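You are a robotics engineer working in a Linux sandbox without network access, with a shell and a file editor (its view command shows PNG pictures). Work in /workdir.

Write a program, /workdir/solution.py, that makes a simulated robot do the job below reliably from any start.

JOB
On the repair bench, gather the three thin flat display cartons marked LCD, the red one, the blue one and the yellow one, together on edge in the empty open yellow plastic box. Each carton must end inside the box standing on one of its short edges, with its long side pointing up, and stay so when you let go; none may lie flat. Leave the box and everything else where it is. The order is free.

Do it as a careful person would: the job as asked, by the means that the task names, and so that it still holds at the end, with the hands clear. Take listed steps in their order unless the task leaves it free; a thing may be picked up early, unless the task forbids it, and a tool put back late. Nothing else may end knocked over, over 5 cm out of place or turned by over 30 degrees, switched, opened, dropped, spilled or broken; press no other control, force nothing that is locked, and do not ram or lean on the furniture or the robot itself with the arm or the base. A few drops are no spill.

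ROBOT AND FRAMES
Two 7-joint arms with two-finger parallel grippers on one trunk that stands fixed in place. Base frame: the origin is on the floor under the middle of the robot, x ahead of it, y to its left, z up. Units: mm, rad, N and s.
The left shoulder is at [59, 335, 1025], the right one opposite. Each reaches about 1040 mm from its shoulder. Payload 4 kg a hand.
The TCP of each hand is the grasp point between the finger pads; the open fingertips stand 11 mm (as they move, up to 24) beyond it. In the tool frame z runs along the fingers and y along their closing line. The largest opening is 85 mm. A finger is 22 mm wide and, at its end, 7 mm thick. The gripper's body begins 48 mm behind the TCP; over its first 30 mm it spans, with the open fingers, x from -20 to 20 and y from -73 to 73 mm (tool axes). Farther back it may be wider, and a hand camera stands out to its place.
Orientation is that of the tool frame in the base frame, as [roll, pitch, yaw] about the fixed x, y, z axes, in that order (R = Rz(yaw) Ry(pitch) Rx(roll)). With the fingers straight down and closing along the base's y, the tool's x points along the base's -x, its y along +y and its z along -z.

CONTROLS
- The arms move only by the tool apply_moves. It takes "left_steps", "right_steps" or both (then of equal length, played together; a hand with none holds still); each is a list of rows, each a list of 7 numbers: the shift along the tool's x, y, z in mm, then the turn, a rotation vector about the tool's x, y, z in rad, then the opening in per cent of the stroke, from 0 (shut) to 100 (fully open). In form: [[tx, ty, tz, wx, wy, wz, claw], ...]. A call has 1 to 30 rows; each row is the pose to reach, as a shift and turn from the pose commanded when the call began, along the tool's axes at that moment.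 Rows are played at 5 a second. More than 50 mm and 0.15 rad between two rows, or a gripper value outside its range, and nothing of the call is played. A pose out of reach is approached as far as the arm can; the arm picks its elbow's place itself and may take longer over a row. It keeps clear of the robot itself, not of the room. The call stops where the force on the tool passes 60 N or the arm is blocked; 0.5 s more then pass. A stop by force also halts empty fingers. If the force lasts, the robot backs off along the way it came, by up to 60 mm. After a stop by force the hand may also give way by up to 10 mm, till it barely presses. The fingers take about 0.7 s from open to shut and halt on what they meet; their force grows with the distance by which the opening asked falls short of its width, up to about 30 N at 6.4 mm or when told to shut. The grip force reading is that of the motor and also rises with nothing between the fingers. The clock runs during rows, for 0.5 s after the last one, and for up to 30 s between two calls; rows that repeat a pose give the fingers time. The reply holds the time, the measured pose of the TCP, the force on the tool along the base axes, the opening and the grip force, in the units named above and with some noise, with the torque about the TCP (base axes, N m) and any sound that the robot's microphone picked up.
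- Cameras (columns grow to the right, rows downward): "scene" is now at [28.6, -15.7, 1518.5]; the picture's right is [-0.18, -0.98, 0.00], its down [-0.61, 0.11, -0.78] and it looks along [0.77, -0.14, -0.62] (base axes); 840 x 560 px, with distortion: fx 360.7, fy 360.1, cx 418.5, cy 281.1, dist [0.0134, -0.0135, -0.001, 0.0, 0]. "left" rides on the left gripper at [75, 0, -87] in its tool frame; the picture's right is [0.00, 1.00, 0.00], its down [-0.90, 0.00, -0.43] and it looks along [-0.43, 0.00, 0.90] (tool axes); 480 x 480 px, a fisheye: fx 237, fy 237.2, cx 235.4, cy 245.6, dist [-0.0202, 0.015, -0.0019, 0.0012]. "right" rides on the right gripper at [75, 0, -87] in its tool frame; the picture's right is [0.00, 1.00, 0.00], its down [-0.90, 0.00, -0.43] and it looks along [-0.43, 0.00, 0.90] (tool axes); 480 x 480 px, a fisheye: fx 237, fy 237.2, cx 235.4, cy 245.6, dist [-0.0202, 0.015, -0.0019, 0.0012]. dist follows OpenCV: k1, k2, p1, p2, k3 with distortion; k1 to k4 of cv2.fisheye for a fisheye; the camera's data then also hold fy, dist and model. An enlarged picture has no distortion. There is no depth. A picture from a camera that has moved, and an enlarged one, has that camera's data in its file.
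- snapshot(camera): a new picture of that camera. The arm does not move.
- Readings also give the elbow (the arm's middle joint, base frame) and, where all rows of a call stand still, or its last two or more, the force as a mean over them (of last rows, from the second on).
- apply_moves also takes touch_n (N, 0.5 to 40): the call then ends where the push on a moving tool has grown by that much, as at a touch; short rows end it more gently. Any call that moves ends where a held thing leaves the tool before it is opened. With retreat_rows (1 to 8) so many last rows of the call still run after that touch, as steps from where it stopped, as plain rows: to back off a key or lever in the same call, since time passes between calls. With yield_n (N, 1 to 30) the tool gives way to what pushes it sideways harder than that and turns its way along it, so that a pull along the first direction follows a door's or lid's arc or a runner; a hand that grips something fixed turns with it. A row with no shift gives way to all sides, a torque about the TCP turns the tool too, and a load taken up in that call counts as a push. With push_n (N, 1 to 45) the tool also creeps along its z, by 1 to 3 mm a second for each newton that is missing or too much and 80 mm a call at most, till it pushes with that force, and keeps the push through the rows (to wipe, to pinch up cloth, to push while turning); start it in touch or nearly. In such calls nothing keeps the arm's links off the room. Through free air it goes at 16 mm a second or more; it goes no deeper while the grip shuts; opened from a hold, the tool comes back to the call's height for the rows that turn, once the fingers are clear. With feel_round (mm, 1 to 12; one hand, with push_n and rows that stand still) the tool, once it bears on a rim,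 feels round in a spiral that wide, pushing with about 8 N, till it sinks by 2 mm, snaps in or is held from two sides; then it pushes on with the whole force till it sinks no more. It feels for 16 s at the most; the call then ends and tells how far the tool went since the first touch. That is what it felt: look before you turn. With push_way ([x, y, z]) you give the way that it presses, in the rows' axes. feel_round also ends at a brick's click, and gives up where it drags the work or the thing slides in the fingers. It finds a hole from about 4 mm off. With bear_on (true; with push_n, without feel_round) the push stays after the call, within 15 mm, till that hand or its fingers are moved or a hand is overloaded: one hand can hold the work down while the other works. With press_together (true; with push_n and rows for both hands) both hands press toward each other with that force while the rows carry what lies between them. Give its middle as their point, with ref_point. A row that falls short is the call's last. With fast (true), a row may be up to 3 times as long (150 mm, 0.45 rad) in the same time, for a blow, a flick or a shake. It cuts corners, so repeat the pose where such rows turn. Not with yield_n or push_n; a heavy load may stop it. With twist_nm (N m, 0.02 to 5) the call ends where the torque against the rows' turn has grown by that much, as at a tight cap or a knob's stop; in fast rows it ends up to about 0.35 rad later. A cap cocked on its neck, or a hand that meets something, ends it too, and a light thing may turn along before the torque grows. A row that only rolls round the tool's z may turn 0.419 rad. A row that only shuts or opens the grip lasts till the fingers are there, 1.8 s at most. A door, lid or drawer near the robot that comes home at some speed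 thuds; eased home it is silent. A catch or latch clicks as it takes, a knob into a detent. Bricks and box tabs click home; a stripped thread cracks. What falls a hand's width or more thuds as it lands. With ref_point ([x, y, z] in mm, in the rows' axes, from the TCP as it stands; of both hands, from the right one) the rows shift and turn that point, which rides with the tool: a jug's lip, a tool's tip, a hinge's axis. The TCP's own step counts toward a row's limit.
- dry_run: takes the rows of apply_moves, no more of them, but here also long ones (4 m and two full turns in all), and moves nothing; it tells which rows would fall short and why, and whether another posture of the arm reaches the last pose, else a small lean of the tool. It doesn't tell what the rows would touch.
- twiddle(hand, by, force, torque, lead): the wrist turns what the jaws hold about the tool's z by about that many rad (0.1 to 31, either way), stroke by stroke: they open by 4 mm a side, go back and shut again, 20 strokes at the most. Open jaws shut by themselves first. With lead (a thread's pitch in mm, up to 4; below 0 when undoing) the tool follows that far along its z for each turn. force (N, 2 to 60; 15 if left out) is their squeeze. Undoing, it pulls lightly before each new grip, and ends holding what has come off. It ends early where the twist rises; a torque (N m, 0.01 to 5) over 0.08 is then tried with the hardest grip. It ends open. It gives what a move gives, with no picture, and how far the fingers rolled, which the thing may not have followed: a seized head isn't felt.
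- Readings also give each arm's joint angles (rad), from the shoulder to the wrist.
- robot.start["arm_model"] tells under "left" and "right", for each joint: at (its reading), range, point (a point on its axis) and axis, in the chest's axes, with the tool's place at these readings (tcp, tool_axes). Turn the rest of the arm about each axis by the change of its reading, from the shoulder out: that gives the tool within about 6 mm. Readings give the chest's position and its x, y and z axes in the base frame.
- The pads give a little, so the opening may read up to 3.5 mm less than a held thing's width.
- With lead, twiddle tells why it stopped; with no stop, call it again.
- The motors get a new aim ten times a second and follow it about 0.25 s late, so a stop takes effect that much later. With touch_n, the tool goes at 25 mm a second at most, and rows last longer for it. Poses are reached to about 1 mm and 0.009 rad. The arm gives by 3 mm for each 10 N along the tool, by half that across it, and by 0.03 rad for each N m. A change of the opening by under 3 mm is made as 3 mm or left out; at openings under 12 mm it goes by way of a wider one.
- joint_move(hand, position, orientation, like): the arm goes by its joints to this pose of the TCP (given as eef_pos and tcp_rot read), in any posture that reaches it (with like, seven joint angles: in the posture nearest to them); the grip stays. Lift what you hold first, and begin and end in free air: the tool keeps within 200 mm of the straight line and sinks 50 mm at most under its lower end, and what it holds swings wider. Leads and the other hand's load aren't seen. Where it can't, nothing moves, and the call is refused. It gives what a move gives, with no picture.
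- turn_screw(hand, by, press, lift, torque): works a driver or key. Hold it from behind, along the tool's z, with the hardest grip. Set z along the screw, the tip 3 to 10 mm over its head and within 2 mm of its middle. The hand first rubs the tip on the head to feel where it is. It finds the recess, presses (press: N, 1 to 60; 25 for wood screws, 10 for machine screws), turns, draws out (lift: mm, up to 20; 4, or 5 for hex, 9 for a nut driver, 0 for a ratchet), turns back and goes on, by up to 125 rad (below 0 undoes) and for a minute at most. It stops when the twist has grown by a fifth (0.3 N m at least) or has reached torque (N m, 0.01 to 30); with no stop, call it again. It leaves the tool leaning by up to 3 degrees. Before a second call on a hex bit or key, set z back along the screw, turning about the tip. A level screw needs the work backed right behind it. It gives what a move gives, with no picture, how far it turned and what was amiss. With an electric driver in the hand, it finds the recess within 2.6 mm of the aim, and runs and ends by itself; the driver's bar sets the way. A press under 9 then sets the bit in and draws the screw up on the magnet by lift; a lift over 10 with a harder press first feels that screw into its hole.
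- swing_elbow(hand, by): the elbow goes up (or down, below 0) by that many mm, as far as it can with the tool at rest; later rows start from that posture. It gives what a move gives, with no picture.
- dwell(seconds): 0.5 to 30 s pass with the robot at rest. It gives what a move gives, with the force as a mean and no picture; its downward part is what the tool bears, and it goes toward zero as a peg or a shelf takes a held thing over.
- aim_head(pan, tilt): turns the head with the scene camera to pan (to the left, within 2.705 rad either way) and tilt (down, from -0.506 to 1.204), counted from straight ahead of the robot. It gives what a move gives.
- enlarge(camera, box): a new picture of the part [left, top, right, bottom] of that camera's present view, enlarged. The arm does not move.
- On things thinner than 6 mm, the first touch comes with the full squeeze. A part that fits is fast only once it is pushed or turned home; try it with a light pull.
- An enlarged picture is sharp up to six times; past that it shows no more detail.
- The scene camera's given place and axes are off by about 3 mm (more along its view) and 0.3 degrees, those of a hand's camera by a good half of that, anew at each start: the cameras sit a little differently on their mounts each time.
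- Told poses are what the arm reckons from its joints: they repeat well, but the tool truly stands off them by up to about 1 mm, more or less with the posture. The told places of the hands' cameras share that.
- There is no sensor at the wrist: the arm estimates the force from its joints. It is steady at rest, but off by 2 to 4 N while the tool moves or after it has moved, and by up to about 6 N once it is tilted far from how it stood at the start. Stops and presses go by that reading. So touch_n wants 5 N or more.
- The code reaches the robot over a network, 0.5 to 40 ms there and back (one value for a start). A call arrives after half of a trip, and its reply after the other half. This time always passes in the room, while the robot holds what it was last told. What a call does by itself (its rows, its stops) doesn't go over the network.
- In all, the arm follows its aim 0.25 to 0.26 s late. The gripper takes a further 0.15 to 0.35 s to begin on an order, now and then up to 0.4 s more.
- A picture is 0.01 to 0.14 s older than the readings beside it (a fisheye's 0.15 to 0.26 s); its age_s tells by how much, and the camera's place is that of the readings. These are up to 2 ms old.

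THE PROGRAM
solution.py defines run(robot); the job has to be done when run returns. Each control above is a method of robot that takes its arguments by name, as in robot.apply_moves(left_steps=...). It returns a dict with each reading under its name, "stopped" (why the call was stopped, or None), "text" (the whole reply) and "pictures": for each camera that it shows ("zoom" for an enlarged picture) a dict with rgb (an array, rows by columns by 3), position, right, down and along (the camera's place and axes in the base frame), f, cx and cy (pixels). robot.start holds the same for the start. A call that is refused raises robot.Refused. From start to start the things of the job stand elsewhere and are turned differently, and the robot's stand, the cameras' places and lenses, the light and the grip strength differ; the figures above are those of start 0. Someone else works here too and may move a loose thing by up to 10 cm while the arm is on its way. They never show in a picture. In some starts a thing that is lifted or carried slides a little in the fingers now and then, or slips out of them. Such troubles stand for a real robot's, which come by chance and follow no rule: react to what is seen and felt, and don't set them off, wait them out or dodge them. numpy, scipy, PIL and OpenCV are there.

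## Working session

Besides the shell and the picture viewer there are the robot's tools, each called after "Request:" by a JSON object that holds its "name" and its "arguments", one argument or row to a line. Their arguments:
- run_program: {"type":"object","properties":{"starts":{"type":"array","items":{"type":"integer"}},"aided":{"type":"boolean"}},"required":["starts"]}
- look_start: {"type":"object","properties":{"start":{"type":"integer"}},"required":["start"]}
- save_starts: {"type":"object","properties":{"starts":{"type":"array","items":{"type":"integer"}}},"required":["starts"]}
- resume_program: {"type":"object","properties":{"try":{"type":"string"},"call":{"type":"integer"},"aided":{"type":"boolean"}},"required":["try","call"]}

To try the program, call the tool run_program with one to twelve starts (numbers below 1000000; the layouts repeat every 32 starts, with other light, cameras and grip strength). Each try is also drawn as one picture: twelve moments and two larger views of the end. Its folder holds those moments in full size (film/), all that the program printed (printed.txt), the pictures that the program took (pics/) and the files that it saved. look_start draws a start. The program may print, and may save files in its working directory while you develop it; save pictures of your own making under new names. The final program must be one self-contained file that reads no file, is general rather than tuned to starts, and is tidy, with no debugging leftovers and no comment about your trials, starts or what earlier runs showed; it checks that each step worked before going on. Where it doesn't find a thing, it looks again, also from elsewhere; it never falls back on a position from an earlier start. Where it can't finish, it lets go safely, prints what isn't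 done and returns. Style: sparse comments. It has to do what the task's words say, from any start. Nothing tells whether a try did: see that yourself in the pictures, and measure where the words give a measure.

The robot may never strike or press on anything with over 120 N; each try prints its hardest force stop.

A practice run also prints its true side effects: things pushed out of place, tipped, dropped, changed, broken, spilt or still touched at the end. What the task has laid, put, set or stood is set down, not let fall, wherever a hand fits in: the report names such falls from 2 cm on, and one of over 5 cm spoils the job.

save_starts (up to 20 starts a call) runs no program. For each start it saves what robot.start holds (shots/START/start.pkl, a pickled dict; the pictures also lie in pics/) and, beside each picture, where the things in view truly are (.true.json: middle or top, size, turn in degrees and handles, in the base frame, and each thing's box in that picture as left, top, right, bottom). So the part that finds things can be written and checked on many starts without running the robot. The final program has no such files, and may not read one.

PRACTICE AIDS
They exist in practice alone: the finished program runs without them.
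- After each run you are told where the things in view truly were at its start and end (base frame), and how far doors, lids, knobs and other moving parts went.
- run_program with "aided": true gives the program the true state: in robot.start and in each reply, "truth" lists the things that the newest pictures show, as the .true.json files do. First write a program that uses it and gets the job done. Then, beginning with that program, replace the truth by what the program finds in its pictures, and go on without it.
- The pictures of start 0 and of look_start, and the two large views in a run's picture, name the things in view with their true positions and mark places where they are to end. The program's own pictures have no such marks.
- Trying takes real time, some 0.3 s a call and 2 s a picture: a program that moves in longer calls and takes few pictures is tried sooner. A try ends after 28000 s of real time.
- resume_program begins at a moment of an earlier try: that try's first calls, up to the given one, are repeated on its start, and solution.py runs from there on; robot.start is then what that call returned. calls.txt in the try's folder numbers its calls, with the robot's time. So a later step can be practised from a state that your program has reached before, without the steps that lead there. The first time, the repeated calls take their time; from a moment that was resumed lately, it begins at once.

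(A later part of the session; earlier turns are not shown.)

View /tmp/a.png

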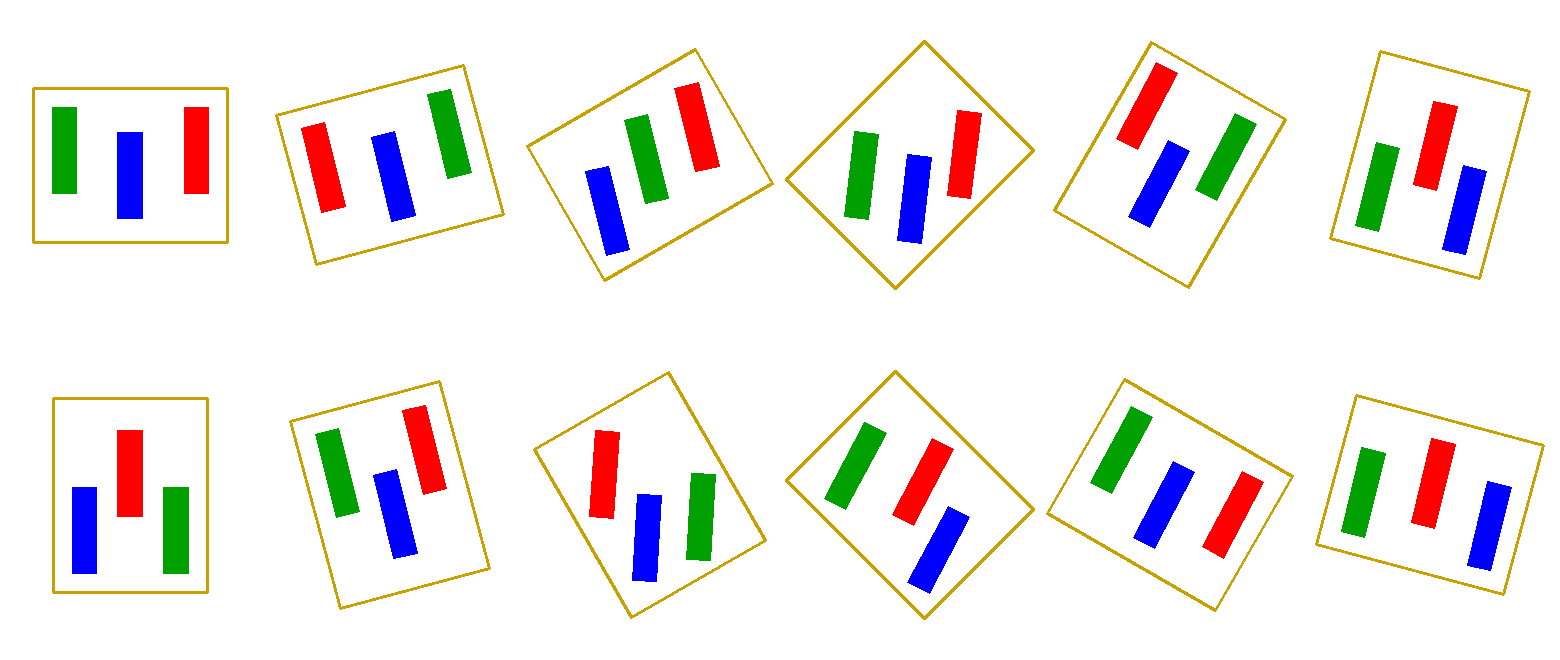

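```bash
cd /workdir; ls -la . dev runs; cat dev/p1_geom.py
```

```text
.:
total 36
drwxr-xr-x  7 agent agent 4096 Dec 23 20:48 .
drwxr-xr-x 22 root  root  4096 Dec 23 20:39 ..
drwxr-xr-x  3 agent agent 4096 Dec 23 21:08 dev
-rw-r--r--  1 agent agent  497 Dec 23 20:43 lay.py
drwxr-xr-x  2 agent agent 4096 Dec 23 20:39 pics
drwxr-xr-x 18 agent agent 4096 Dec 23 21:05 runs
drwxr-xr-x 26 agent agent 4096 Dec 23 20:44 shots
-rw-r--r--  1 agent agent  880 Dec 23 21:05 solution.py
drwxr-xr-x  3 agent agent 4096 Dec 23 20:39 start0

dev:
total 80
drwxr-xr-x 3 agent agent  4096 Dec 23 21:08 .
drwxr-xr-x 7 agent agent  4096 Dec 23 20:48 ..
drwxr-xr-x 2 agent agent  4096 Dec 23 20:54 __pycache__
-rw-r--r-- 1 agent agent  2050 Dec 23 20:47 base.py
-rw-r--r-- 1 agent agent  1893 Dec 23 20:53 ik.py
-rw-r--r-- 1 agent agent  1708 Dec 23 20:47 kin.py
-rw-r--r-- 1 agent agent  1189 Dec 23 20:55 mont.py
-rw-r--r-- 1 agent agent  7903 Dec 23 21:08 p1_geom.py
-rw-r--r-- 1 agent agent 13584 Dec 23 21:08 p2_vis.py
-rw-r--r-- 1 agent agent  9785 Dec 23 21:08 p3_plan.py
-rw-r--r-- 1 agent agent  1216 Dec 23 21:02 t_draw.py
-rw-r--r-- 1 agent agent   935 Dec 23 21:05 t_grip.py
-rw-r--r-- 1 agent agent   949 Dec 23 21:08 t_plan.py
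-rw-r--r-- 1 agent agent  1940 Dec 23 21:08 t_vis.py

runs:
total 72
drwxr-xr-x 18 agent agent 4096 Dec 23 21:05 .
drwxr-xr-x  7 agent agent 4096 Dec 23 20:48 ..
drwxr-xr-x  4 agent agent 4096 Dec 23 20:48 003_start0
drwxr-xr-x  4 agent agent 4096 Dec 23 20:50 004_start0
drwxr-xr-x  4 agent agent 4096 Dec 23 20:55 005_start1
drwxr-xr-x  4 agent agent 4096 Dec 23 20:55 005_start10
drwxr-xr-x  4 agent agent 4096 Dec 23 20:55 005_start11
drwxr-xr-x  4 agent agent 4096 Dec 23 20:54 005_start12
drwxr-xr-x  4 agent agent 4096 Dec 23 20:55 005_start2
drwxr-xr-x  4 agent agent 4096 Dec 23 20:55 005_start3
drwxr-xr-x  4 agent agent 4096 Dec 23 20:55 005_start4
drwxr-xr-x  4 agent agent 4096 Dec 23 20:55 005_start5
drwxr-xr-x  4 agent agent 4096 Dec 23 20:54 005_start6
drwxr-xr-x  4 agent agent 4096 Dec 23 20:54 005_start7
drwxr-xr-x  4 agent agent 4096 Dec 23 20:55 005_start8
drwxr-xr-x  4 agent agent 4096 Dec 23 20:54 005_start9
drwxr-xr-x  4 agent agent 4096 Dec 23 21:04 006_start0
drwxr-xr-x  4 agent agent 4096 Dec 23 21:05 007_start0
"""Stand the three LCD cartons on their short edges in the yellow box.

A carton is wider than the gripper opens, so it is drawn over the bench's front edge with the
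fingertips, pinched at the overhanging corner, turned upright and set down in the box.
"""
import functools
import itertools

import cv2
import numpy as np
from scipy.ndimage import map_coordinates
from scipy.spatial.transform import Rotation

UP = np.array([0.0, 0.0, 1.0])
BENCH_Z = 800.0
CARTON = np.array([43.0, 85.0, 12.0])  # half width, length, thickness
BOX = np.array([80.0, 100.0, 35.0])
BOX_WALL, BOX_FLOOR = 3.0, 4.0
FREE_STRIP = 285.0  # depth of the bench in front of the tools and the mat
COLOURS = ("red", "yellow", "blue")

SIDE = {"left": 1, "right": -1}
UPPER_ARM, FOREARM, HAND = 420.7, 314.4, 309.5
STROKE = 85.0
LENS = np.array([75.0, 0.0, -87.0])
LENS_AXES = np.array([[0.0, 1.0, 0.0], [-0.903, 0.0, -0.43], [-0.43, 0.0, 0.903]])
Q_LOW = np.array([-3.054, -2.199, -3.054, 0.035, -3.054, -2.042, -3.054])
Q_HIGH = np.array([3.054, 2.199, 3.054, 2.53, 3.054, 2.042, 3.054])


class Trouble(Exception):
    """A step did not work out; the caller looks again and starts over."""


# ---------------------------------------------------------------- geometry

def norm(v):
    return np.linalg.norm(v, axis=-1)


def rot(v):
    return Rotation.from_rotvec(v).as_matrix()


def rotvec(R):
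    return Rotation.from_matrix(R).as_rotvec()


def rot_z(a):
    c, s = np.cos(a), np.sin(a)
    return np.array([[c, -s, 0], [s, c, 0], [0, 0, 1.0]])


def rot_y(a):
    c, s = np.cos(a), np.sin(a)
    return np.array([[c, 0, s], [0, 1.0, 0], [-s, 0, c]])


def heading(a):
    return np.array([np.cos(a), np.sin(a), 0.0])


def tool_frame(ahead, up, tilt):
    """Fingers leaning from -up toward ahead by tilt, with the camera on the upper side."""
    z = np.sin(tilt) * ahead - np.cos(tilt) * up
    x = np.cos(tilt) * ahead + np.sin(tilt) * up
    return np.column_stack([x, np.cross(z, x), z])


class Pose:
    def __init__(self, p, R):
        self.p, self.R = np.array(p, float), np.array(R, float)

    def __matmul__(self, other):
        return Pose(self.p + self.R @ other.p, self.R @ other.R)

    def inv(self):
        return Pose(-self.R.T @ self.p, self.R.T)

    def apply(self, points):
        return points @ self.R.T + self.p

    def shifted(self, d):
        return Pose(self.p + d, self.R)

    def toward(self, other, t):
        return Pose(self.p + t * (other.p - self.p), self.R @ rot(t * rotvec(self.R.T @ other.R)))

    def steps_to(self, other, shift, turn):
        n = max(norm(other.p - self.p) / shift, norm(rotvec(self.R.T @ other.R)) / turn)
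        n = max(1, int(np.ceil(n)))
        return [self.toward(other, (i + 1) / n) for i in range(n)]


SIGNS = np.array(list(itertools.product((-1.0, 1.0), repeat=3)))


def edge_samples(n, inset=0.0):
    """Points along the twelve edges of the unit cube, and the axis each edge runs along."""
    points, axes = [], []
    for axis in range(3):
        for a, b in itertools.product((-1.0, 1.0), repeat=2):
            for t in np.linspace(-1 + inset, 1 - inset, n[axis]):
                points.append(np.insert([a, b], axis, t))
                axes.append(axis)
    return np.array(points), np.array(axes)


def distance(points, solids):
    """Signed distance of each point from the nearest of the (pose, half size) cuboids."""
    best = np.full(points.shape[:-1], 1e4)
    for pose, half in solids:
        d = np.abs((points - pose.p) @ pose.R) - half
        best = np.minimum(best, norm(np.maximum(d, 0)) + np.minimum(d.max(-1), 0))
    return best


def box_walls(box):
    walls = []
    for axis, sign in itertools.product((0, 1), (-1, 1)):
        half = BOX.copy()
        half[axis] = BOX_WALL / 2
        walls.append((box.shifted(sign * (BOX[axis] - BOX_WALL / 2) * box.R[:, axis]), half))
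    return walls


# ---------------------------------------------------------------- the robot's shape

def fingertip(opening):
    """How far the fingertips stand beyond the TCP."""
    return np.sqrt(57.5 ** 2 - (37 - (STROKE - opening) / 2) ** 2) - 33


@functools.lru_cache(maxsize=None)
def hand_spheres(opening):
    """Spheres (x, y, z, radius) that cover gripper, camera and wrist, in the tool frame."""
    tip, pad = fingertip(opening), opening / 2
    joint = np.array([pad + 26, tip - 51])
    knuckle = np.array([60 + 2 * opening / STROKE, -68 - 20 * (opening / STROKE) ** 2])
    finger = [(x, pad + 3.5, tip - z, 4) for x in (-7.5, 7.5) for z in (3.5, 13, 23, 33)]
    finger += [(0, pad + 7, tip - z, 7) for z in (12, 22, 32)] + [(0, pad + 16, tip - 48, 9)]
    finger += [(x, pad + 8, tip - 45, 8) for x in (-11, 11)]
    finger += [(x, *(joint + t * (knuckle - joint)), 8) for x in (-6, 6) for t in (0, 0.33, 0.66, 1)]
    finger += [(x, (pad + 21) / 2, -55, 11) for x in (-10, 10)]
    spheres = [(x, s * y, z, r) for x, y, z, r in finger for s in (-1, 1)]
    spheres += [(0, y, -80, 24) for y in (-20, 0, 20)] + [(0, 0, -118, 42)]
    spheres += [(0, 0, -z, 48) for z in (160, 200, 240, 275, 310)]
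    spheres += [(-40, y, z, 17) for y in (-8, 8) for z in (-92, -112)]
    spheres += [(80, 0, -100, 24), (52, 0, -115, 14)] + [(56, y, -152, 22) for y in (-30, 0, 30)]
    return np.array(spheres, float)


def hand_gap(tools, opening, solids):
    """The least distance between the hand at these poses and the solids."""
    spheres = hand_spheres(opening)
    return (distance(np.array([t.apply(spheres[:, :3]) for t in tools]), solids) - spheres[:, 3]).min()


def shoulder(hand):
    return np.array([60.0, 330.0 * SIDE[hand], 1025.0])


def posture(hand, tool, swivel):
    """Joint angles for a tool pose, with the elbow swung outward by swivel; None if too far."""
    side = SIDE[hand]
    d = tool.p - HAND * tool.R[:, 2] - shoulder(hand)
    span = norm(d)
    if not 200 < span < UPPER_ARM + FOREARM - 2:
        return None
    e = d / span
    above = UP - e * e[2]
    above /= norm(above)
    outward = side * np.array([above[1] * e[2] - above[2] * e[1], above[2] * e[0] - above[0] * e[2],
                               above[0] * e[1] - above[1] * e[0]])
    along = (UPPER_ARM ** 2 - FOREARM ** 2 + span ** 2) / (2 * span)
    elbow = along * e + np.sqrt(UPPER_ARM ** 2 - along ** 2) * (
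        np.cos(swivel) * above + np.sin(swivel) * outward)
    q1, q2 = np.arctan2(elbow[1], elbow[0]), np.arccos(elbow[2] / UPPER_ARM)
    M = rot_z(q1) @ rot_y(q2)
    f = M.T @ (d - elbow) / FOREARM
    q3, q4 = np.arctan2(f[1], f[0]), np.arccos(f[2])
    N = (M @ rot_z(q3) @ rot_y(q4)).T @ tool.R * [-1, -1, 1]
    q5, q6 = np.arctan2(N[1, 2], N[0, 2]), np.arccos(np.clip(N[2, 2], -1, 1))
    q7 = np.arctan2(N[2, 1], -N[2, 0])
    if abs(q5) > np.pi / 2:
        q5, q6, q7 = q5 - np.pi * np.sign(q5), -q6, q7 - np.pi * np.sign(q7)
    return np.array([-q1 * side, q2, q3 * side, q4, q5 * side, q6, q7 * side])


def tool_at(hand, q):
    side = SIDE[hand]
    upper = rot_z(-q[0] * side) @ rot_y(q[1])
    fore = upper @ rot_z(q[2] * side) @ rot_y(q[3])
    R = fore @ rot_z(q[4] * side) @ rot_y(q[5]) @ rot_z(q[6] * side + np.pi)
    return Pose(shoulder(hand) + UPPER_ARM * upper[:, 2] + FOREARM * fore[:, 2] + HAND * R[:, 2], R)


def best_posture(hand, tools):
    """The joints' room to their limits over these poses, and the posture at the first."""
    best = (-9.0, -9.0, None)
    for swivel in (0.2, -0.2, 0.6, -0.6, 0.95):
        qs = [posture(hand, tool, swivel) for tool in tools]
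        if any(q is None for q in qs):
            break
        room = min(np.minimum(q - Q_LOW, Q_HIGH - q).min() for q in qs)
        merit = min(room, 0.5) - 0.1 * abs(swivel - 0.2)
        if merit > best[0]:
            best = (merit, room, qs[0])
        if room > 0.5:
            break
    return best[1:]


def wrist_span(hand, tool):
    return norm(tool.p - HAND * tool.R[:, 2] - shoulder(hand))
```

```bash
cd /workdir; cat dev/p2_vis.py
```

```text
# ---------------------------------------------------------------- vision

COARSE = edge_samples((4, 7, 1), 0.15)
FINE = edge_samples((14, 24, 4), 0.1)
DEPTH_SLACK = 4.0


class View:
    """An undistorted picture with its camera, and the robot's parts that may block it."""

    def __init__(self, name, picture, forward, blockers):
        self.name, self.blockers = name, blockers
        self.axes = np.array([picture["right"], picture["down"], picture["along"]], float)
        self.eye = np.array(picture["position"], float) + forward * self.axes[2]
        self.f, self.centre = picture["f"], np.array([picture["cx"], picture["cy"]], float)
        self.rgb = cv2.GaussianBlur(picture["rgb"].astype(np.float32), (0, 0), 0.9)
        self.size = np.array(self.rgb.shape[1::-1])
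        self.rgb *= self.white_balance()
        self.masks = {}

    def project(self, points):
        d = (points - self.eye) @ self.axes.T
        return self.centre + self.f * d[..., :2] / np.maximum(d[..., 2:], 1.0)

    def inside(self, uv, border=2):
        return ((uv >= border) & (uv <= self.size - 1 - border)).all(-1)

    def sample(self, image, uv):
        return map_coordinates(image, [uv[..., 1], uv[..., 0]], order=1, mode="nearest")

    def white_balance(self):
        """Gains that turn the bench top grey."""
        x, y = np.meshgrid(np.arange(650, 1050, 8.0), np.arange(-650, 650, 8.0))
        uv = self.project(np.stack([x.ravel(), y.ravel(), np.full(x.size, BENCH_Z)], -1))
        u, v = uv[self.inside(uv)].astype(int).T
        px = self.rgb[v, u]
        px = px[(px[:, 2] > 0.5 * px[:, 0]) & (px[:, 2] < 1.08 * px[:, 0]) & (px[:, 1] > 0.72 * px[:, 0])
                & (px[:, 0] > 70)]
        gains = np.array([1.0, 1.09, 1.3])
        if len(px) > 40:
            px = px[px[:, 2] >= np.median(px[:, 2])]
            gains = np.median(px[:, :1] / px, axis=0)
        return gains.astype(np.float32)

    def mask(self, colour):
        """Per pixel, from 0 to 1, how much it has this colour."""
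        if colour not in self.masks:
            r, g, b = np.moveaxis(self.rgb, -1, 0)
            top = self.rgb.max(-1) + 12
            if colour == "red":
                m = (r - g - 1.2 * np.maximum(g - b, 0)) / top / 0.72
            elif colour == "yellow":
                m = (np.minimum(r, g) - b - 1.2 * np.maximum(r - g - 0.15 * top, 0)) / top / 0.6
            else:
                m = (b - g - 2.5 * np.maximum(g - r - 0.78 * (b - g), 0)) / top / 0.4
            self.masks[colour] = np.clip(2 * m - 0.5, 0, 1).astype(np.float32)
        return self.masks[colour]

    def hidden(self, points, solids, alike=()):
        """Which points lie behind the robot or a solid, or in front of a solid of their colour."""
        ray = points - self.eye
        reach = norm(ray)
        ray = ray / reach[:, None]
        to = self.blockers[:, :3] - self.eye
        t = ray @ to.T
        near = (to ** 2).sum(1) - t ** 2 < (self.blockers[:, 3] + 2) ** 2
        hit = (near & (t > 0) & (t < reach[:, None] + 4)).any(1)
        for i, (pose, half) in enumerate([*solids, *alike]):
            o, d = (self.eye - pose.p) @ pose.R, ray @ pose.R + 1e-9
            a, b = (-half - 1.5 - o) / d, (half + 1.5 - o) / d
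            enter, leave = np.minimum(a, b).max(1), np.maximum(a, b).min(1)
            hit |= (enter < leave) & (enter > 0) & ((enter < reach - 8) | (i >= len(solids)))
        return hit

    def outline(self, p, R, half, samples):
        """For N cuboids: edge points, their pixels, outward normals and outline weights."""
        unit, axis = samples
        points = p[:, None] + (unit * half) @ R.transpose(0, 2, 1)
        eye = ((self.eye - p)[:, None] @ R)
        facing = (eye * unit > half) & (np.arange(3) != axis[:, None])
        uv = self.project(points)
        tangent = self.project(points + R.transpose(0, 2, 1)[:, axis]) - uv
        length = norm(tangent) + 1e-9
        normal = tangent[..., ::-1] * [1, -1] / length[..., None]
        normal *= np.sign((normal * (uv - self.project(p)[:, None])).sum(-1))[..., None]
        weight = (facing.sum(-1) == 1) * length * half[axis] / np.bincount(axis)[axis]
        if half is BOX:  # its upright edges are rounded, and a label covers one end
            weight = weight * ((axis == 1) | (axis == 0) & (unit[:, 2] > 0))
        return points, uv, normal, weight


def match(view, colour, half, p, R):
    """How well the outlines of N cuboids part this colour from its surroundings, up to 1."""
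    _, uv, normal, weight = view.outline(p, R, half, COARSE)
    mask = view.mask(colour)

    def at(px):
        u, v = np.moveaxis(np.clip(px, 0, view.size - 1).astype(int), -1, 0)
        return mask[v, u]

    band = normal * (6 * view.f / norm(p - view.eye))[:, None, None]
    middle = view.project(p)[:, None]
    score = 0.7 * at(uv - band) + 0.3 * at((uv + middle) / 2) - at(uv + band)
    return (score * weight * view.inside(uv)).sum(1) / (weight.sum(1) + 1e-9)


def outline_edges(view, colour, half, pose, solids, alike, reach):
    """Visible outline points, their normals, and how many pixels out the colour really ends."""
    points, uv, normal, weight = (a[0] for a in view.outline(pose.p[None], pose.R[None], half, FINE))
    keep = (weight > 0) & view.inside(uv, 5) & ((points - view.eye) @ view.axes[2] > 20)
    keep[keep] = ~view.hidden(points[keep], solids, alike)
    points, uv, normal = points[keep], uv[keep], normal[keep]
    if len(points) == 0:
        return points, normal, np.zeros(0), np.zeros(0, bool), np.zeros(0)
    scale = view.f / ((points - view.eye) @ view.axes[2])
    span = int(min(reach * np.median(scale), 70)) + 3
    steps = np.arange(-span - 6, span + 7)
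    line = uv[:, None] + normal[:, None] * steps[:, None]
    profile = np.cumsum(view.sample(view.mask(colour), line), axis=1)
    drop = (2 * profile[:, 4:-4] - profile[:, :-8] - profile[:, 8:])[:, 2:-2] / 4
    where = steps[6:-6] + 0.5
    rows = np.arange(len(points))
    best = (drop * (1 - 0.35 * np.abs(where) / span) + 1e-3 * np.sign(where)).argmax(1)
    found = (drop[rows, best] > 0.3) & view.inside(line[rows, best + 6], 3)
    fine = where[best][:, None] + np.arange(-3, 3.1, 0.5)
    line = uv[:, None] + normal[:, None] * fine[..., None]
    rgb = np.stack([view.sample(view.rgb[..., i], line) for i in range(3)], -1)
    slope = norm(rgb[:, 2:] - rgb[:, :-2])
    slope = np.maximum(slope - 0.7 * slope.max(1, keepdims=True), 0) + 1e-6
    return points, normal, (slope * fine[:, 1:-1]).sum(1) / slope.sum(1), found, scale


class Sighting:
    """A fitted pose, the share of the visible outline that agrees, and how loose the fit is."""

    def __init__(self, pose, share, count, spread, forward):
        self.pose, self.share, self.count, self.spread, self.forward = pose, share, count, spread, forward

    def good(self, share=0.6, spread=4.0):
        return self.share >= share and self.count >= 18 and self.spread <= spread


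def fit(views, colour, half, pose, free, solids=(), alike=(), reaches=(22, 14, 8, 5, 3, 3)):
    """Fit a cuboid's outline. free holds its possible motions as rows (shift, turn about its middle)."""
    n, lever = len(free), 80.0
    prior = np.r_[np.full(n, 1 / 60.0), np.ones(4 * len(views))]
    state = np.zeros(len(prior))
    for reach in reaches:
        rows, misses, seen = [np.zeros((0, len(prior)))], [np.zeros(0)], 0
        for i, view in enumerate(views):
            points, normal, offset, found, scale = outline_edges(view, colour, half, pose, solids, alike, reach)
            seen += len(points)
            if not found.any():
                continue
            points, normal, offset, scale = points[found], normal[found], offset[found], scale[found]

            def outward(shift):
                return ((view.project(points + shift) - view.project(points)) * normal).sum(1) / scale

            J = np.zeros((len(points), len(prior)))
            for k, motion in enumerate(free):
                J[:, k] = outward(motion[:3] + np.cross(motion[3:], points - pose.p) / lever)
            # each camera may sit a little off its told place, and blur may widen an outline
            slack = 1.0 + 0.006 * norm(pose.p - view.eye) if len(views) > 1 else 0.3
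            J[:, n + 4 * i:n + 4 * i + 4] = np.column_stack(
                [DEPTH_SLACK * outward(-view.axes[2]), normal * slack, 0.5 / scale])
            rows.append(J)
            misses.append(offset / scale - J[:, n:] @ state[n:])
        J, miss = np.vstack(rows), np.concatenate(misses)
        step = np.zeros(len(prior))
        for width in (reach / 2, reach / 3, reach / 4, reach / 4):
            w = 0.4 / (1 + ((miss - J @ step) / max(width, 1.2)) ** 2) ** 2
            H = J.T @ (J * w[:, None]) + np.diag(prior ** 2)
            step = np.linalg.solve(H, J.T @ (w * miss) - prior ** 2 * state)
        state += step
        motion = step[:n] @ free
        pose = Pose(pose.p + motion[:3], rot(motion[3:] / lever) @ pose.R)
    count = int((np.abs(miss - J @ step) < 2.0).sum())
    spread = np.sqrt(np.linalg.eigvalsh(np.linalg.inv(H)[:n, :n]).max())
    return Sighting(pose, count / max(seen, 1), count, spread, DEPTH_SLACK * state[n])


def in_plane(normal):
    """The motions of a thing that keeps to a plane."""
    a = np.cross(normal, UP if abs(normal[2]) < 0.7 else [1.0, 0, 0])
    a /= norm(a)
    return np.array([[*a, 0, 0, 0], [*np.cross(normal, a), 0, 0, 0], [0, 0, 0, *normal]])


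ON_BENCH = in_plane(UP)
FLAT = np.eye(3)
ON_LONG_EDGE = rot_y(np.pi / 2)
UPRIGHT = rot([np.pi / 2, 0, 0])


def search(view, colour, half, rests, area, solids=(), floor=BENCH_Z, keep=4):
    """The likeliest poses of a cuboid that rests on a level floor within area (x0, x1, y0, y1)."""
    x, y = np.meshgrid(np.arange(area[0], area[1], 7.0), np.arange(area[2], area[3], 7.0))
    blob = cv2.blur(view.mask(colour), (15, 15))
    found = []
    for rest in rests:
        p = np.stack([x.ravel(), y.ravel(), np.full(x.size, floor + np.abs(rest[2]) @ half)], -1)
        uv = view.project(p)
        p = p[view.inside(uv) & (view.sample(blob, uv) > 0.2) & (distance(p, solids) > 8)]
        if len(p) == 0:
            continue
        for yaw in np.arange(0, np.pi, np.pi / 20):
            R = rot_z(yaw) @ rest
            score = match(view, colour, half, p, np.broadcast_to(R, (len(p), 3, 3)))
            found += [(score[i], Pose(p[i], R)) for i in np.argsort(-score)[:2]]
    poses = []
    for score, pose in sorted(found, key=lambda s: -s[0]):
        if score > 0.2 and len(poses) < keep and not any(apart(pose, o, half) < 25 for o in poses):
            poses.append(pose)
    return poses


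def apart(a, b, half):
    """The farthest that a corner of one cuboid is from the corners of the other."""
    return norm(a.apply(SIGNS * half)[:, None] - b.apply(SIGNS * half)).min(1).max()


def find_edge(view, guess, reach, solids=()):
    """The bench's front edge as a pose on it whose x points into the bench; None if unclear."""
    along, across = np.arange(-640, 641, 8.0), np.arange(-reach - 5, reach + 5.1, 1.0)
    line = guess.p + along[:, None] * guess.R[:, 1]
    uv = view.project(line[:, None] + across[:, None] * guess.R[:, 0])
    keep = view.inside(uv).all(1) & ~view.hidden(line, solids)
    if keep.sum() < 10:
        return None
    along = along[keep]
    pale = np.log(view.sample(view.rgb.min(-1), uv[keep]) + 15)
    rise = np.clip(sum(pale[:, 5 + k:pale.shape[1] - 5 + k] * np.sign(k) for k in range(-5, 6)) / 5, 0, 1.2)
    across, rows, mid = across[5:-5], np.arange(len(along)), along.mean()

    def along_line(offset, slope):
        return np.clip(np.rint(offset + slope * (along - mid) + reach), 0, len(across) - 1).astype(int)

    slopes = np.linspace(-1, 1, 41) * min(0.12, reach / 600)
    _, offset, slope = max((rise[rows, along_line(o, s)].mean(), o, s) for o in across[::2] for s in slopes)
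    window = np.clip(along_line(offset, slope)[:, None] + np.arange(-4, 5), 0, len(across) - 1)
    sharp = np.gradient(pale, axis=1)[:, 5:-5][rows[:, None], window]
    sharp = np.maximum(sharp - 0.6 * sharp.max(1, keepdims=True), 0) + 1e-9
    x = (sharp * across[window]).sum(1) / sharp.sum(1)
    ok = rise[rows[:, None], window].max(1) > 0.3
    for limit in (4, 2, 1.5):
        use = ok & (np.abs(x - offset - slope * (along - mid)) < limit)
        if use.sum() < max(8, 0.35 * len(along)):
            return None
        d = along[use] - mid
        A = np.column_stack([np.ones(len(d)), d])
        offset, slope = np.linalg.solve(A.T @ A + np.diag([0, 2e4]), A.T @ x[use])
    p = guess.p + offset * guess.R[:, 0] + mid * guess.R[:, 1]
    R = rot_z(-np.arctan(slope)) @ guess.R
    return Pose(p - R[:, 1] * p[1] / R[1, 1], R)


def find_clutter(view, edge, solids):
    """Points of the bench's front strip that something unknown covers, such as a lead."""
    x, y = np.meshgrid(np.arange(12, FREE_STRIP + 20, 2.0), np.arange(-680, 680, 2.0))
    points = edge.apply(np.stack([x, y, np.full(x.shape, 3.0)], -1))
    uv = view.project(points)
    top, low = view.sample(view.rgb.max(-1), uv), view.sample(view.rgb.min(-1), uv)
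    odd = ((top < 0.4 * np.median(top)) | (low < 0.55 * top)) & view.inside(uv)
    odd[odd] = ~view.hidden(points[odd], (), [(pose, half + 12) for pose, half in solids])
    _, labels, stats, _ = cv2.connectedComponentsWithStats(odd.astype(np.uint8))
    long = stats[:, [cv2.CC_STAT_WIDTH, cv2.CC_STAT_HEIGHT]].max(1) > 20
    points = points[odd & long[labels]]
    return np.unique(np.rint(points / [8, 8, 1]), axis=0) * [8, 8, 1]
```

```bash
cd /workdir; cat dev/p3_plan.py; cat dev/base.py; cat solution.py
```

```text
# ---------------------------------------------------------------- planning

RIM = edge_samples((10, 18, 2))[0] * CARTON
SLOT_HEIGHT = BENCH_Z + BOX_FLOOR + CARTON[1]
REST_ON_BENCH = 25.0  # how far inside the edge the middle of an overhanging carton stays
TURN_PER_MM = 0.0055  # the fastest turn that a carton follows under the widest fingers
PINCH_OPENING = 48.0
BACK_OFF = 62.0


def is_flat(pose):
    return abs(pose.R[2, 2]) > 0.95


def is_upright(pose):
    return abs(pose.R[2, 1]) > 0.97


def corner_grip(tilt, inset):
    """The tool in the frame of a carton (x ahead, y up) that it holds by the near top corner."""
    ahead, up = np.eye(3)[:2]
    R = tool_frame(ahead, up, tilt)
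    return Pose((inset - CARTON[0]) * ahead + (CARTON[1] - inset) * up - 5 * R[:, 2], R)


def standing(x, y, azimuth):
    return Pose([x, y, SLOT_HEIGHT], rot_z(azimuth) @ UPRIGHT)


def backed(tool, by):
    return tool.shifted(-by * tool.R[:, 2])


class Grasp:
    def __init__(self, cost, tool, carton, joints):
        self.cost, self.tool, self.carton, self.joints = cost, tool, carton, joints


def plan_grasp(hand, carton, edge, slot, solids):
    """The best pinch at a free corner that also reaches the slot, or None."""
    if edge.inv().apply(carton.p)[0] < 14:
        return None
    best = None
    for flip, degrees in itertools.product(((1, 1, 1), (-1, 1, -1), (1, -1, -1), (-1, -1, 1)), (48, 56, 64, 72)):
        turned = Pose(carton.p, carton.R * flip)
        tilt = np.radians(degrees)
        span = wrist_span(hand, (slot @ corner_grip(tilt, 20)).shifted(95 * UP))
        if span > 712 or (turned @ corner_grip(tilt, 20)).R[0, 2] < 0.25:
            continue
        for inset in (21, 18, 15):
            tool = turned @ corner_grip(tilt, inset)
            ready = backed(tool, BACK_OFF)
            way = [backed(tool, -3), backed(tool, 30), ready] + [ready.shifted(z * UP) for z in (40, 80, 130)]
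            gap = hand_gap(way, PINCH_OPENING, solids)
            if gap < 6:
                continue
            room, _ = best_posture(hand, [tool, ready, ready.shifted(170 * UP)])
            if room < 0.12 or abs(ready.p[1] - HAND * ready.R[1, 2]) > 740:
                break
            cost = (0.12 * (21 - inset) + 0.1 * max(12 - gap, 0) + 4 * max(0.4 - room, 0)
                    + 0.02 * abs(degrees - 56) + 0.02 * max(span - 680, 0))
            if best is None or cost < best.cost:
                joints = best_posture(hand, [ready.shifted(170 * UP), ready, tool])[1]
                best = Grasp(cost, tool, turned, joints)
    return best


def plan_press(hand, path, spread, edge, solids):
    """Tool pose in the carton's frame and opening with which both fingertips can draw it along."""
    middle = path[len(path) // 2]
    toward = middle.p - shoulder(hand)
    poses = path[::3] + path[-1:]
    best = (1e9, None, None)
    for swing, inward, aside in itertools.product(np.radians(np.arange(-60, 61, 15)), (14, 0), (0, -10, 10)):
        ahead = heading(np.arctan2(toward[1], toward[0]) + swing)
        across = np.cross(UP, ahead)
        offset = middle.R.T @ (inward * edge.R[:, 0] + aside * across)
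        limit = (CARTON[:2] - 11 - np.abs(offset[:2])) / (np.abs(middle.R.T @ across)[:2] + 1e-6)
        opening = float(min(STROKE, np.floor(2 * limit.min() - 7), max(2 * spread + 3, 46)))
        if opening < max(2 * spread - 7, 24):
            continue
        for tilt in np.radians(np.arange(20, 61, 5)):
            R = tool_frame(ahead, UP, tilt)
            tip = middle.apply(offset) + CARTON[2] * UP
            press = middle.inv() @ Pose(tip - R @ [-11, 0, fingertip(opening)], R)
            tools = [pose @ press for pose in poses]
            above = [tools[0].shifted(60 * UP), tools[-1].shifted(60 * UP)]
            if max(wrist_span(hand, t) for t in tools + above) < 705:
                gap = hand_gap(tools + above, opening, solids)
                cost = (0.6 * abs(swing) + tilt + 0.03 * (abs(aside) - inward) + 0.15 * max(16 - gap, 0)
                        + 0.02 * max(2 * spread + 3 - opening, 0))
                if gap > 5 and cost < best[0] and best_posture(hand, tools[::2])[0] > 0.15:
                    best = (cost, press, opening)
                break
    return best[1:]


def drag_path(carton, stops, turn):
    corners = np.array([carton.p, *stops])
    run = np.r_[0, np.cumsum(norm(np.diff(corners, axis=0)))]
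    s = np.linspace(0, run[-1], int(run[-1] / 7) + 2)
    points = np.column_stack([np.interp(s, run, corners[:, i]) for i in range(3)])
    return [Pose(p, rot_z(turn * t / run[-1]) @ carton.R) for p, t in zip(points, s)], run[-1]


def plan_drag(hand, carton, edge, slot, bench, others, clutter):
    """Cost, carton poses on the way to the edge, tool pose on the carton and opening; or None."""
    depth, along = edge.inv().apply(carton.p)[:2]
    clutter = clutter[norm(clutter - carton.p) < 260]

    def at(x, y):
        return edge.apply(np.array([x, along + y, carton.p[2] - BENCH_Z]))

    def gaps(path):
        known = distance(np.array([pose.apply(RIM) for pose in path]), others).min(1)
        return known, np.array([distance(clutter, [(pose, CARTON)]).min(initial=99) for pose in path])

    start, start_clutter = (g[0] for g in gaps([carton]))
    options = []
    for aside, turn in itertools.product((0, -20, 20, -45, 45, -75, 75, -110, 110), np.arange(-4, 5) * 0.16):
        end = at(REST_ON_BENCH, aside)
        goal = Pose(end, rot_z(turn) @ carton.R)
        if gaps([goal])[0][0] < 5:
            continue
        grasp = plan_grasp(hand, goal.shifted(4 * edge.R[:, 0]), edge, slot, bench + others)
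        if grasp is None:
            continue
        deep = max(depth, 45)
        detours = [[at(deep, aside)]] if aside else []
        detours += [[at(deep + x, aside / 2 + y)] for x, y in ((35, 0), (0, -45), (0, 45), (60, 0))]
        for via in [[]] + detours:
            path, length = drag_path(carton, via + [end], turn)
            spread = 46 * abs(turn) / (TURN_PER_MM * length)
            if spread <= 46:
                cost = grasp.cost + 0.006 * length + 0.8 * abs(turn) + 0.3 * len(via) + 0.01 * spread
                options.append((cost, path, spread))
    options.sort(key=lambda option: option[0])
    best = None
    for cost, path, spread in options:
        if best is not None and cost > best[0]:
            break
        gap, gap_clutter = (g.min() for g in gaps(path[1:]))
        if gap < min(start - 1, 5):
            continue
        cost += 0.12 * max(min(start, 16) - gap, 0) + 0.1 * max(min(start_clutter, 15) - gap_clutter, 0)
        if best is None or cost < best[0]:
            press, opening = plan_press(hand, path, spread, edge, others)
            if press is not None:
                best = (cost, path, press, opening)
    return best


def wall_gap(carton, box):
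    corners = box.inv().apply(carton.apply(SIGNS * CARTON))
    return (BOX[:2] - BOX_WALL - np.abs(corners[:, :2])).min()


def plan_slots(box, stood, count):
    """Places for the next count cartons, in order, that leave the most room for the fingers."""
    grip = corner_grip(np.radians(56), 21)
    spheres = hand_spheres(34.0)
    spheres = spheres[spheres[:, 2] > -90]
    body = np.vstack([grip.apply(spheres[:, :3]), RIM[RIM[:, 1] > 84]])
    radius = np.r_[spheres[:, 3], np.full(len(body) - len(spheres), 6.0)]
    stood = [(pose, CARTON) for pose in stood]
    grid = np.array(list(itertools.product(np.linspace(-1, 1, 5), repeat=2)))
    best = (-1e9, None)
    for azimuth in np.radians(np.arange(-28, 15, 3.5)):
        R = rot_z(azimuth) @ UPRIGHT
        room = BOX[:2] - BOX_WALL - np.abs(box.R.T @ R)[:2] @ CARTON
        local = np.vstack([grid * (room - margin) for margin in (10, 14, 19)])
        places = box.apply(np.column_stack([local, np.zeros(len(local))])) * [1, 1, 0] + SLOT_HEIGHT * UP
        points = places[:, None] + body @ R.T

        def want(gap):
            return np.exp(-np.minimum(gap, 30) / 5.0)

        alone = want((room - np.abs(local)).min(1) - 1) + want((distance(points, stood) - radius).min(1))
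        total = alone
        if count > 1:
            after = want(np.array([(distance(points, [(Pose(p, R), CARTON)]) - radius).min(1) for p in places]))
            total = alone[:, None] + alone + after
            if count > 2:
                total = total[:, :, None] + alone + after[:, None] + after
        pick = np.unravel_index(total.argmin(), total.shape)
        merit = -5 * np.log(total[pick]) - 7 * abs(azimuth + 0.12)
        if merit > best[0]:
            best = (merit, [Pose(places[i], R) for i in pick])
    return best[1]


def plan_route(stops, pivot, spheres, solids, gap, step):
    """Tool poses through the stops, raised wherever the spheres would come near a solid."""
    about = Pose(pivot, np.eye(3))
    marks = [stop @ about for stop in stops]
    way = marks[:1]
    for mark in marks[1:]:
        way += way[-1].steps_to(mark, step, step / 330)
    way = [pose @ about.inv() for pose in way]
    points = np.array([tool.apply(spheres[:, :3]) for tool in way])
    lift = np.zeros(len(way))
    for pose, half in solids:
        beside = distance(points * [1, 1, 0] + pose.p[2] * UP, [(pose, half)]) - spheres[:, 3]
        need = pose.p[2] + np.abs(pose.R[2]) @ half + gap + spheres[:, 3] - points[..., 2]
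        lift = np.maximum(lift, np.where(beside < 0.6 * gap, need, 0).max(1))
    heights = np.array([tool.p[2] for tool in way])
    apart_by = np.abs(np.arange(len(way))[:, None] - np.arange(len(way)))
    lift = (heights + lift - step * np.maximum(apart_by - 0.5, 0)).max(1) - heights
    lift[0], lift[-1] = (v if v > step / 2 + 1 else 0 for v in (lift[0], lift[-1]))
    return [tool.shifted(z * UP) for tool, z in zip(way, lift)]
import numpy as np, cv2, pickle, time, os, sys
from scipy.spatial.transform import Rotation as Rot
np.set_printoptions(precision=2,suppress=True,linewidth=170)
UP=np.array([0,0,1.])
def rv(v): return Rot.from_rotvec(v).as_matrix()
def lg(R): return Rot.from_matrix(R).as_rotvec()
def tilted(az,tilt):
    f=np.array([np.cos(az),np.sin(az),0])
    z=np.sin(tilt)*f-np.cos(tilt)*UP; x=np.cos(tilt)*f+np.sin(tilt)*UP
    return np.c_[x,np.cross(z,x),z]
class B:
    def __init__(s,robot):
        s.r=robot; s.last=robot.start; s.claw={'left':100,'right':100}
    def pose(s,h):
        return np.array(s.last[h+'_eef_pos']),Rot.from_euler('xyz',s.last[h+'_tcp_rot']).as_matrix()
    def call(s,name,**k):
        t=time.time()
        r=getattr(s.r,name)(**k)
        if 'left_eef_pos' in r: s.last=r
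        print(name,'t',r.get('time_s'),'stop',r.get('stopped'),list(r.get('pictures',{})),'real %.1f'%(time.time()-t))
        return r
    def show(s,h):
        r=s.last;print('   ',r[h+'_eef_pos'],r[h+'_tcp_rot'],'F',r[h+'_contact_force'],'op',r[h+'_opening'],r[h+'_finger_force'],'q',r[h+'_joint angles'],r[h+'_elbow'])
    def truth(s,r=None):
        for t in (r or s.last).get('truth',[]): print('      T',t)
    def jm(s,h,p,R,like=None):
        k={} if like is None else {'like':list(map(float,like))}
        r=s.call('joint_move',hand=h,position=list(map(float,p)),orientation=Rot.from_matrix(R).as_euler('xyz').tolist(),**k);s.show(h);return r
    def go(s,h,way,claw=None,step=30,turn=.12,hold=0,**k):
        p0,R0=s.pose(h);p,R=p0,R0;rows=[]
        if claw is not None:s.claw[h]=claw
        for p1,R1 in way:
            if R1 is None:R1=R
            p1=np.array(p1,float);w=lg(R.T@R1);n=max(1,int(np.ceil(max(np.linalg.norm(p1-p)/step,np.linalg.norm(w)/turn))))
            for i in range(1,n+1):
                rows.append([*(R0.T@(p+(p1-p)*i/n-p0)),*lg(R0.T@R@rv(w*i/n)),s.claw[h]])
            p,R=p1,R1
        rows+=rows[-1:]*hold
        r=s.call('apply_moves',**{h+'_steps':np.array(rows).tolist()},**k);s.show(h);return r
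import sys;sys.path.insert(0,'/workdir/dev')
from ik import *
def run(robot):
    b=B(robot);D=[]
    b.jm('right',[330,-560,1100],tilted(-.3,.6),like=[-.7,.1,0,1.55,0,1.5,0])
    p=np.array([520,40,1150.]);v=p-[28,0,1514];v/=np.linalg.norm(v)
    z=np.array([0,-1.,0]);z-=v*(z@v);z/=np.linalg.norm(z)
    R1=np.c_[v,np.cross(z,v),z];R2=R1@rv([0,0,np.pi/2])
    b.jm('left',p,R1)
    c=b.call('aim_head',pan=.08,tilt=.64)
    for k,(RL,ops) in enumerate(((R1,(28,38,100)),(R2,(28,)))):
        for o in ops:
            b.go('left',[(p,RL)],claw=o,hold=6)
            r=b.call('enlarge',camera='scene',box=[290,200,470,360]);D.append((b.pose('left'),b.last['left_opening'],r['pictures']['zoom']))
    pickle.dump(D,open('data.pkl','wb'))
    r=robot.dry_run(left_steps=[[0,0,100,0,0,0,50],[0,0,900,0,0,0,50]]);print(r)
    r=robot.dry_run(left_steps=[[0,0,20,0,0,0,50]]);print(r)
```

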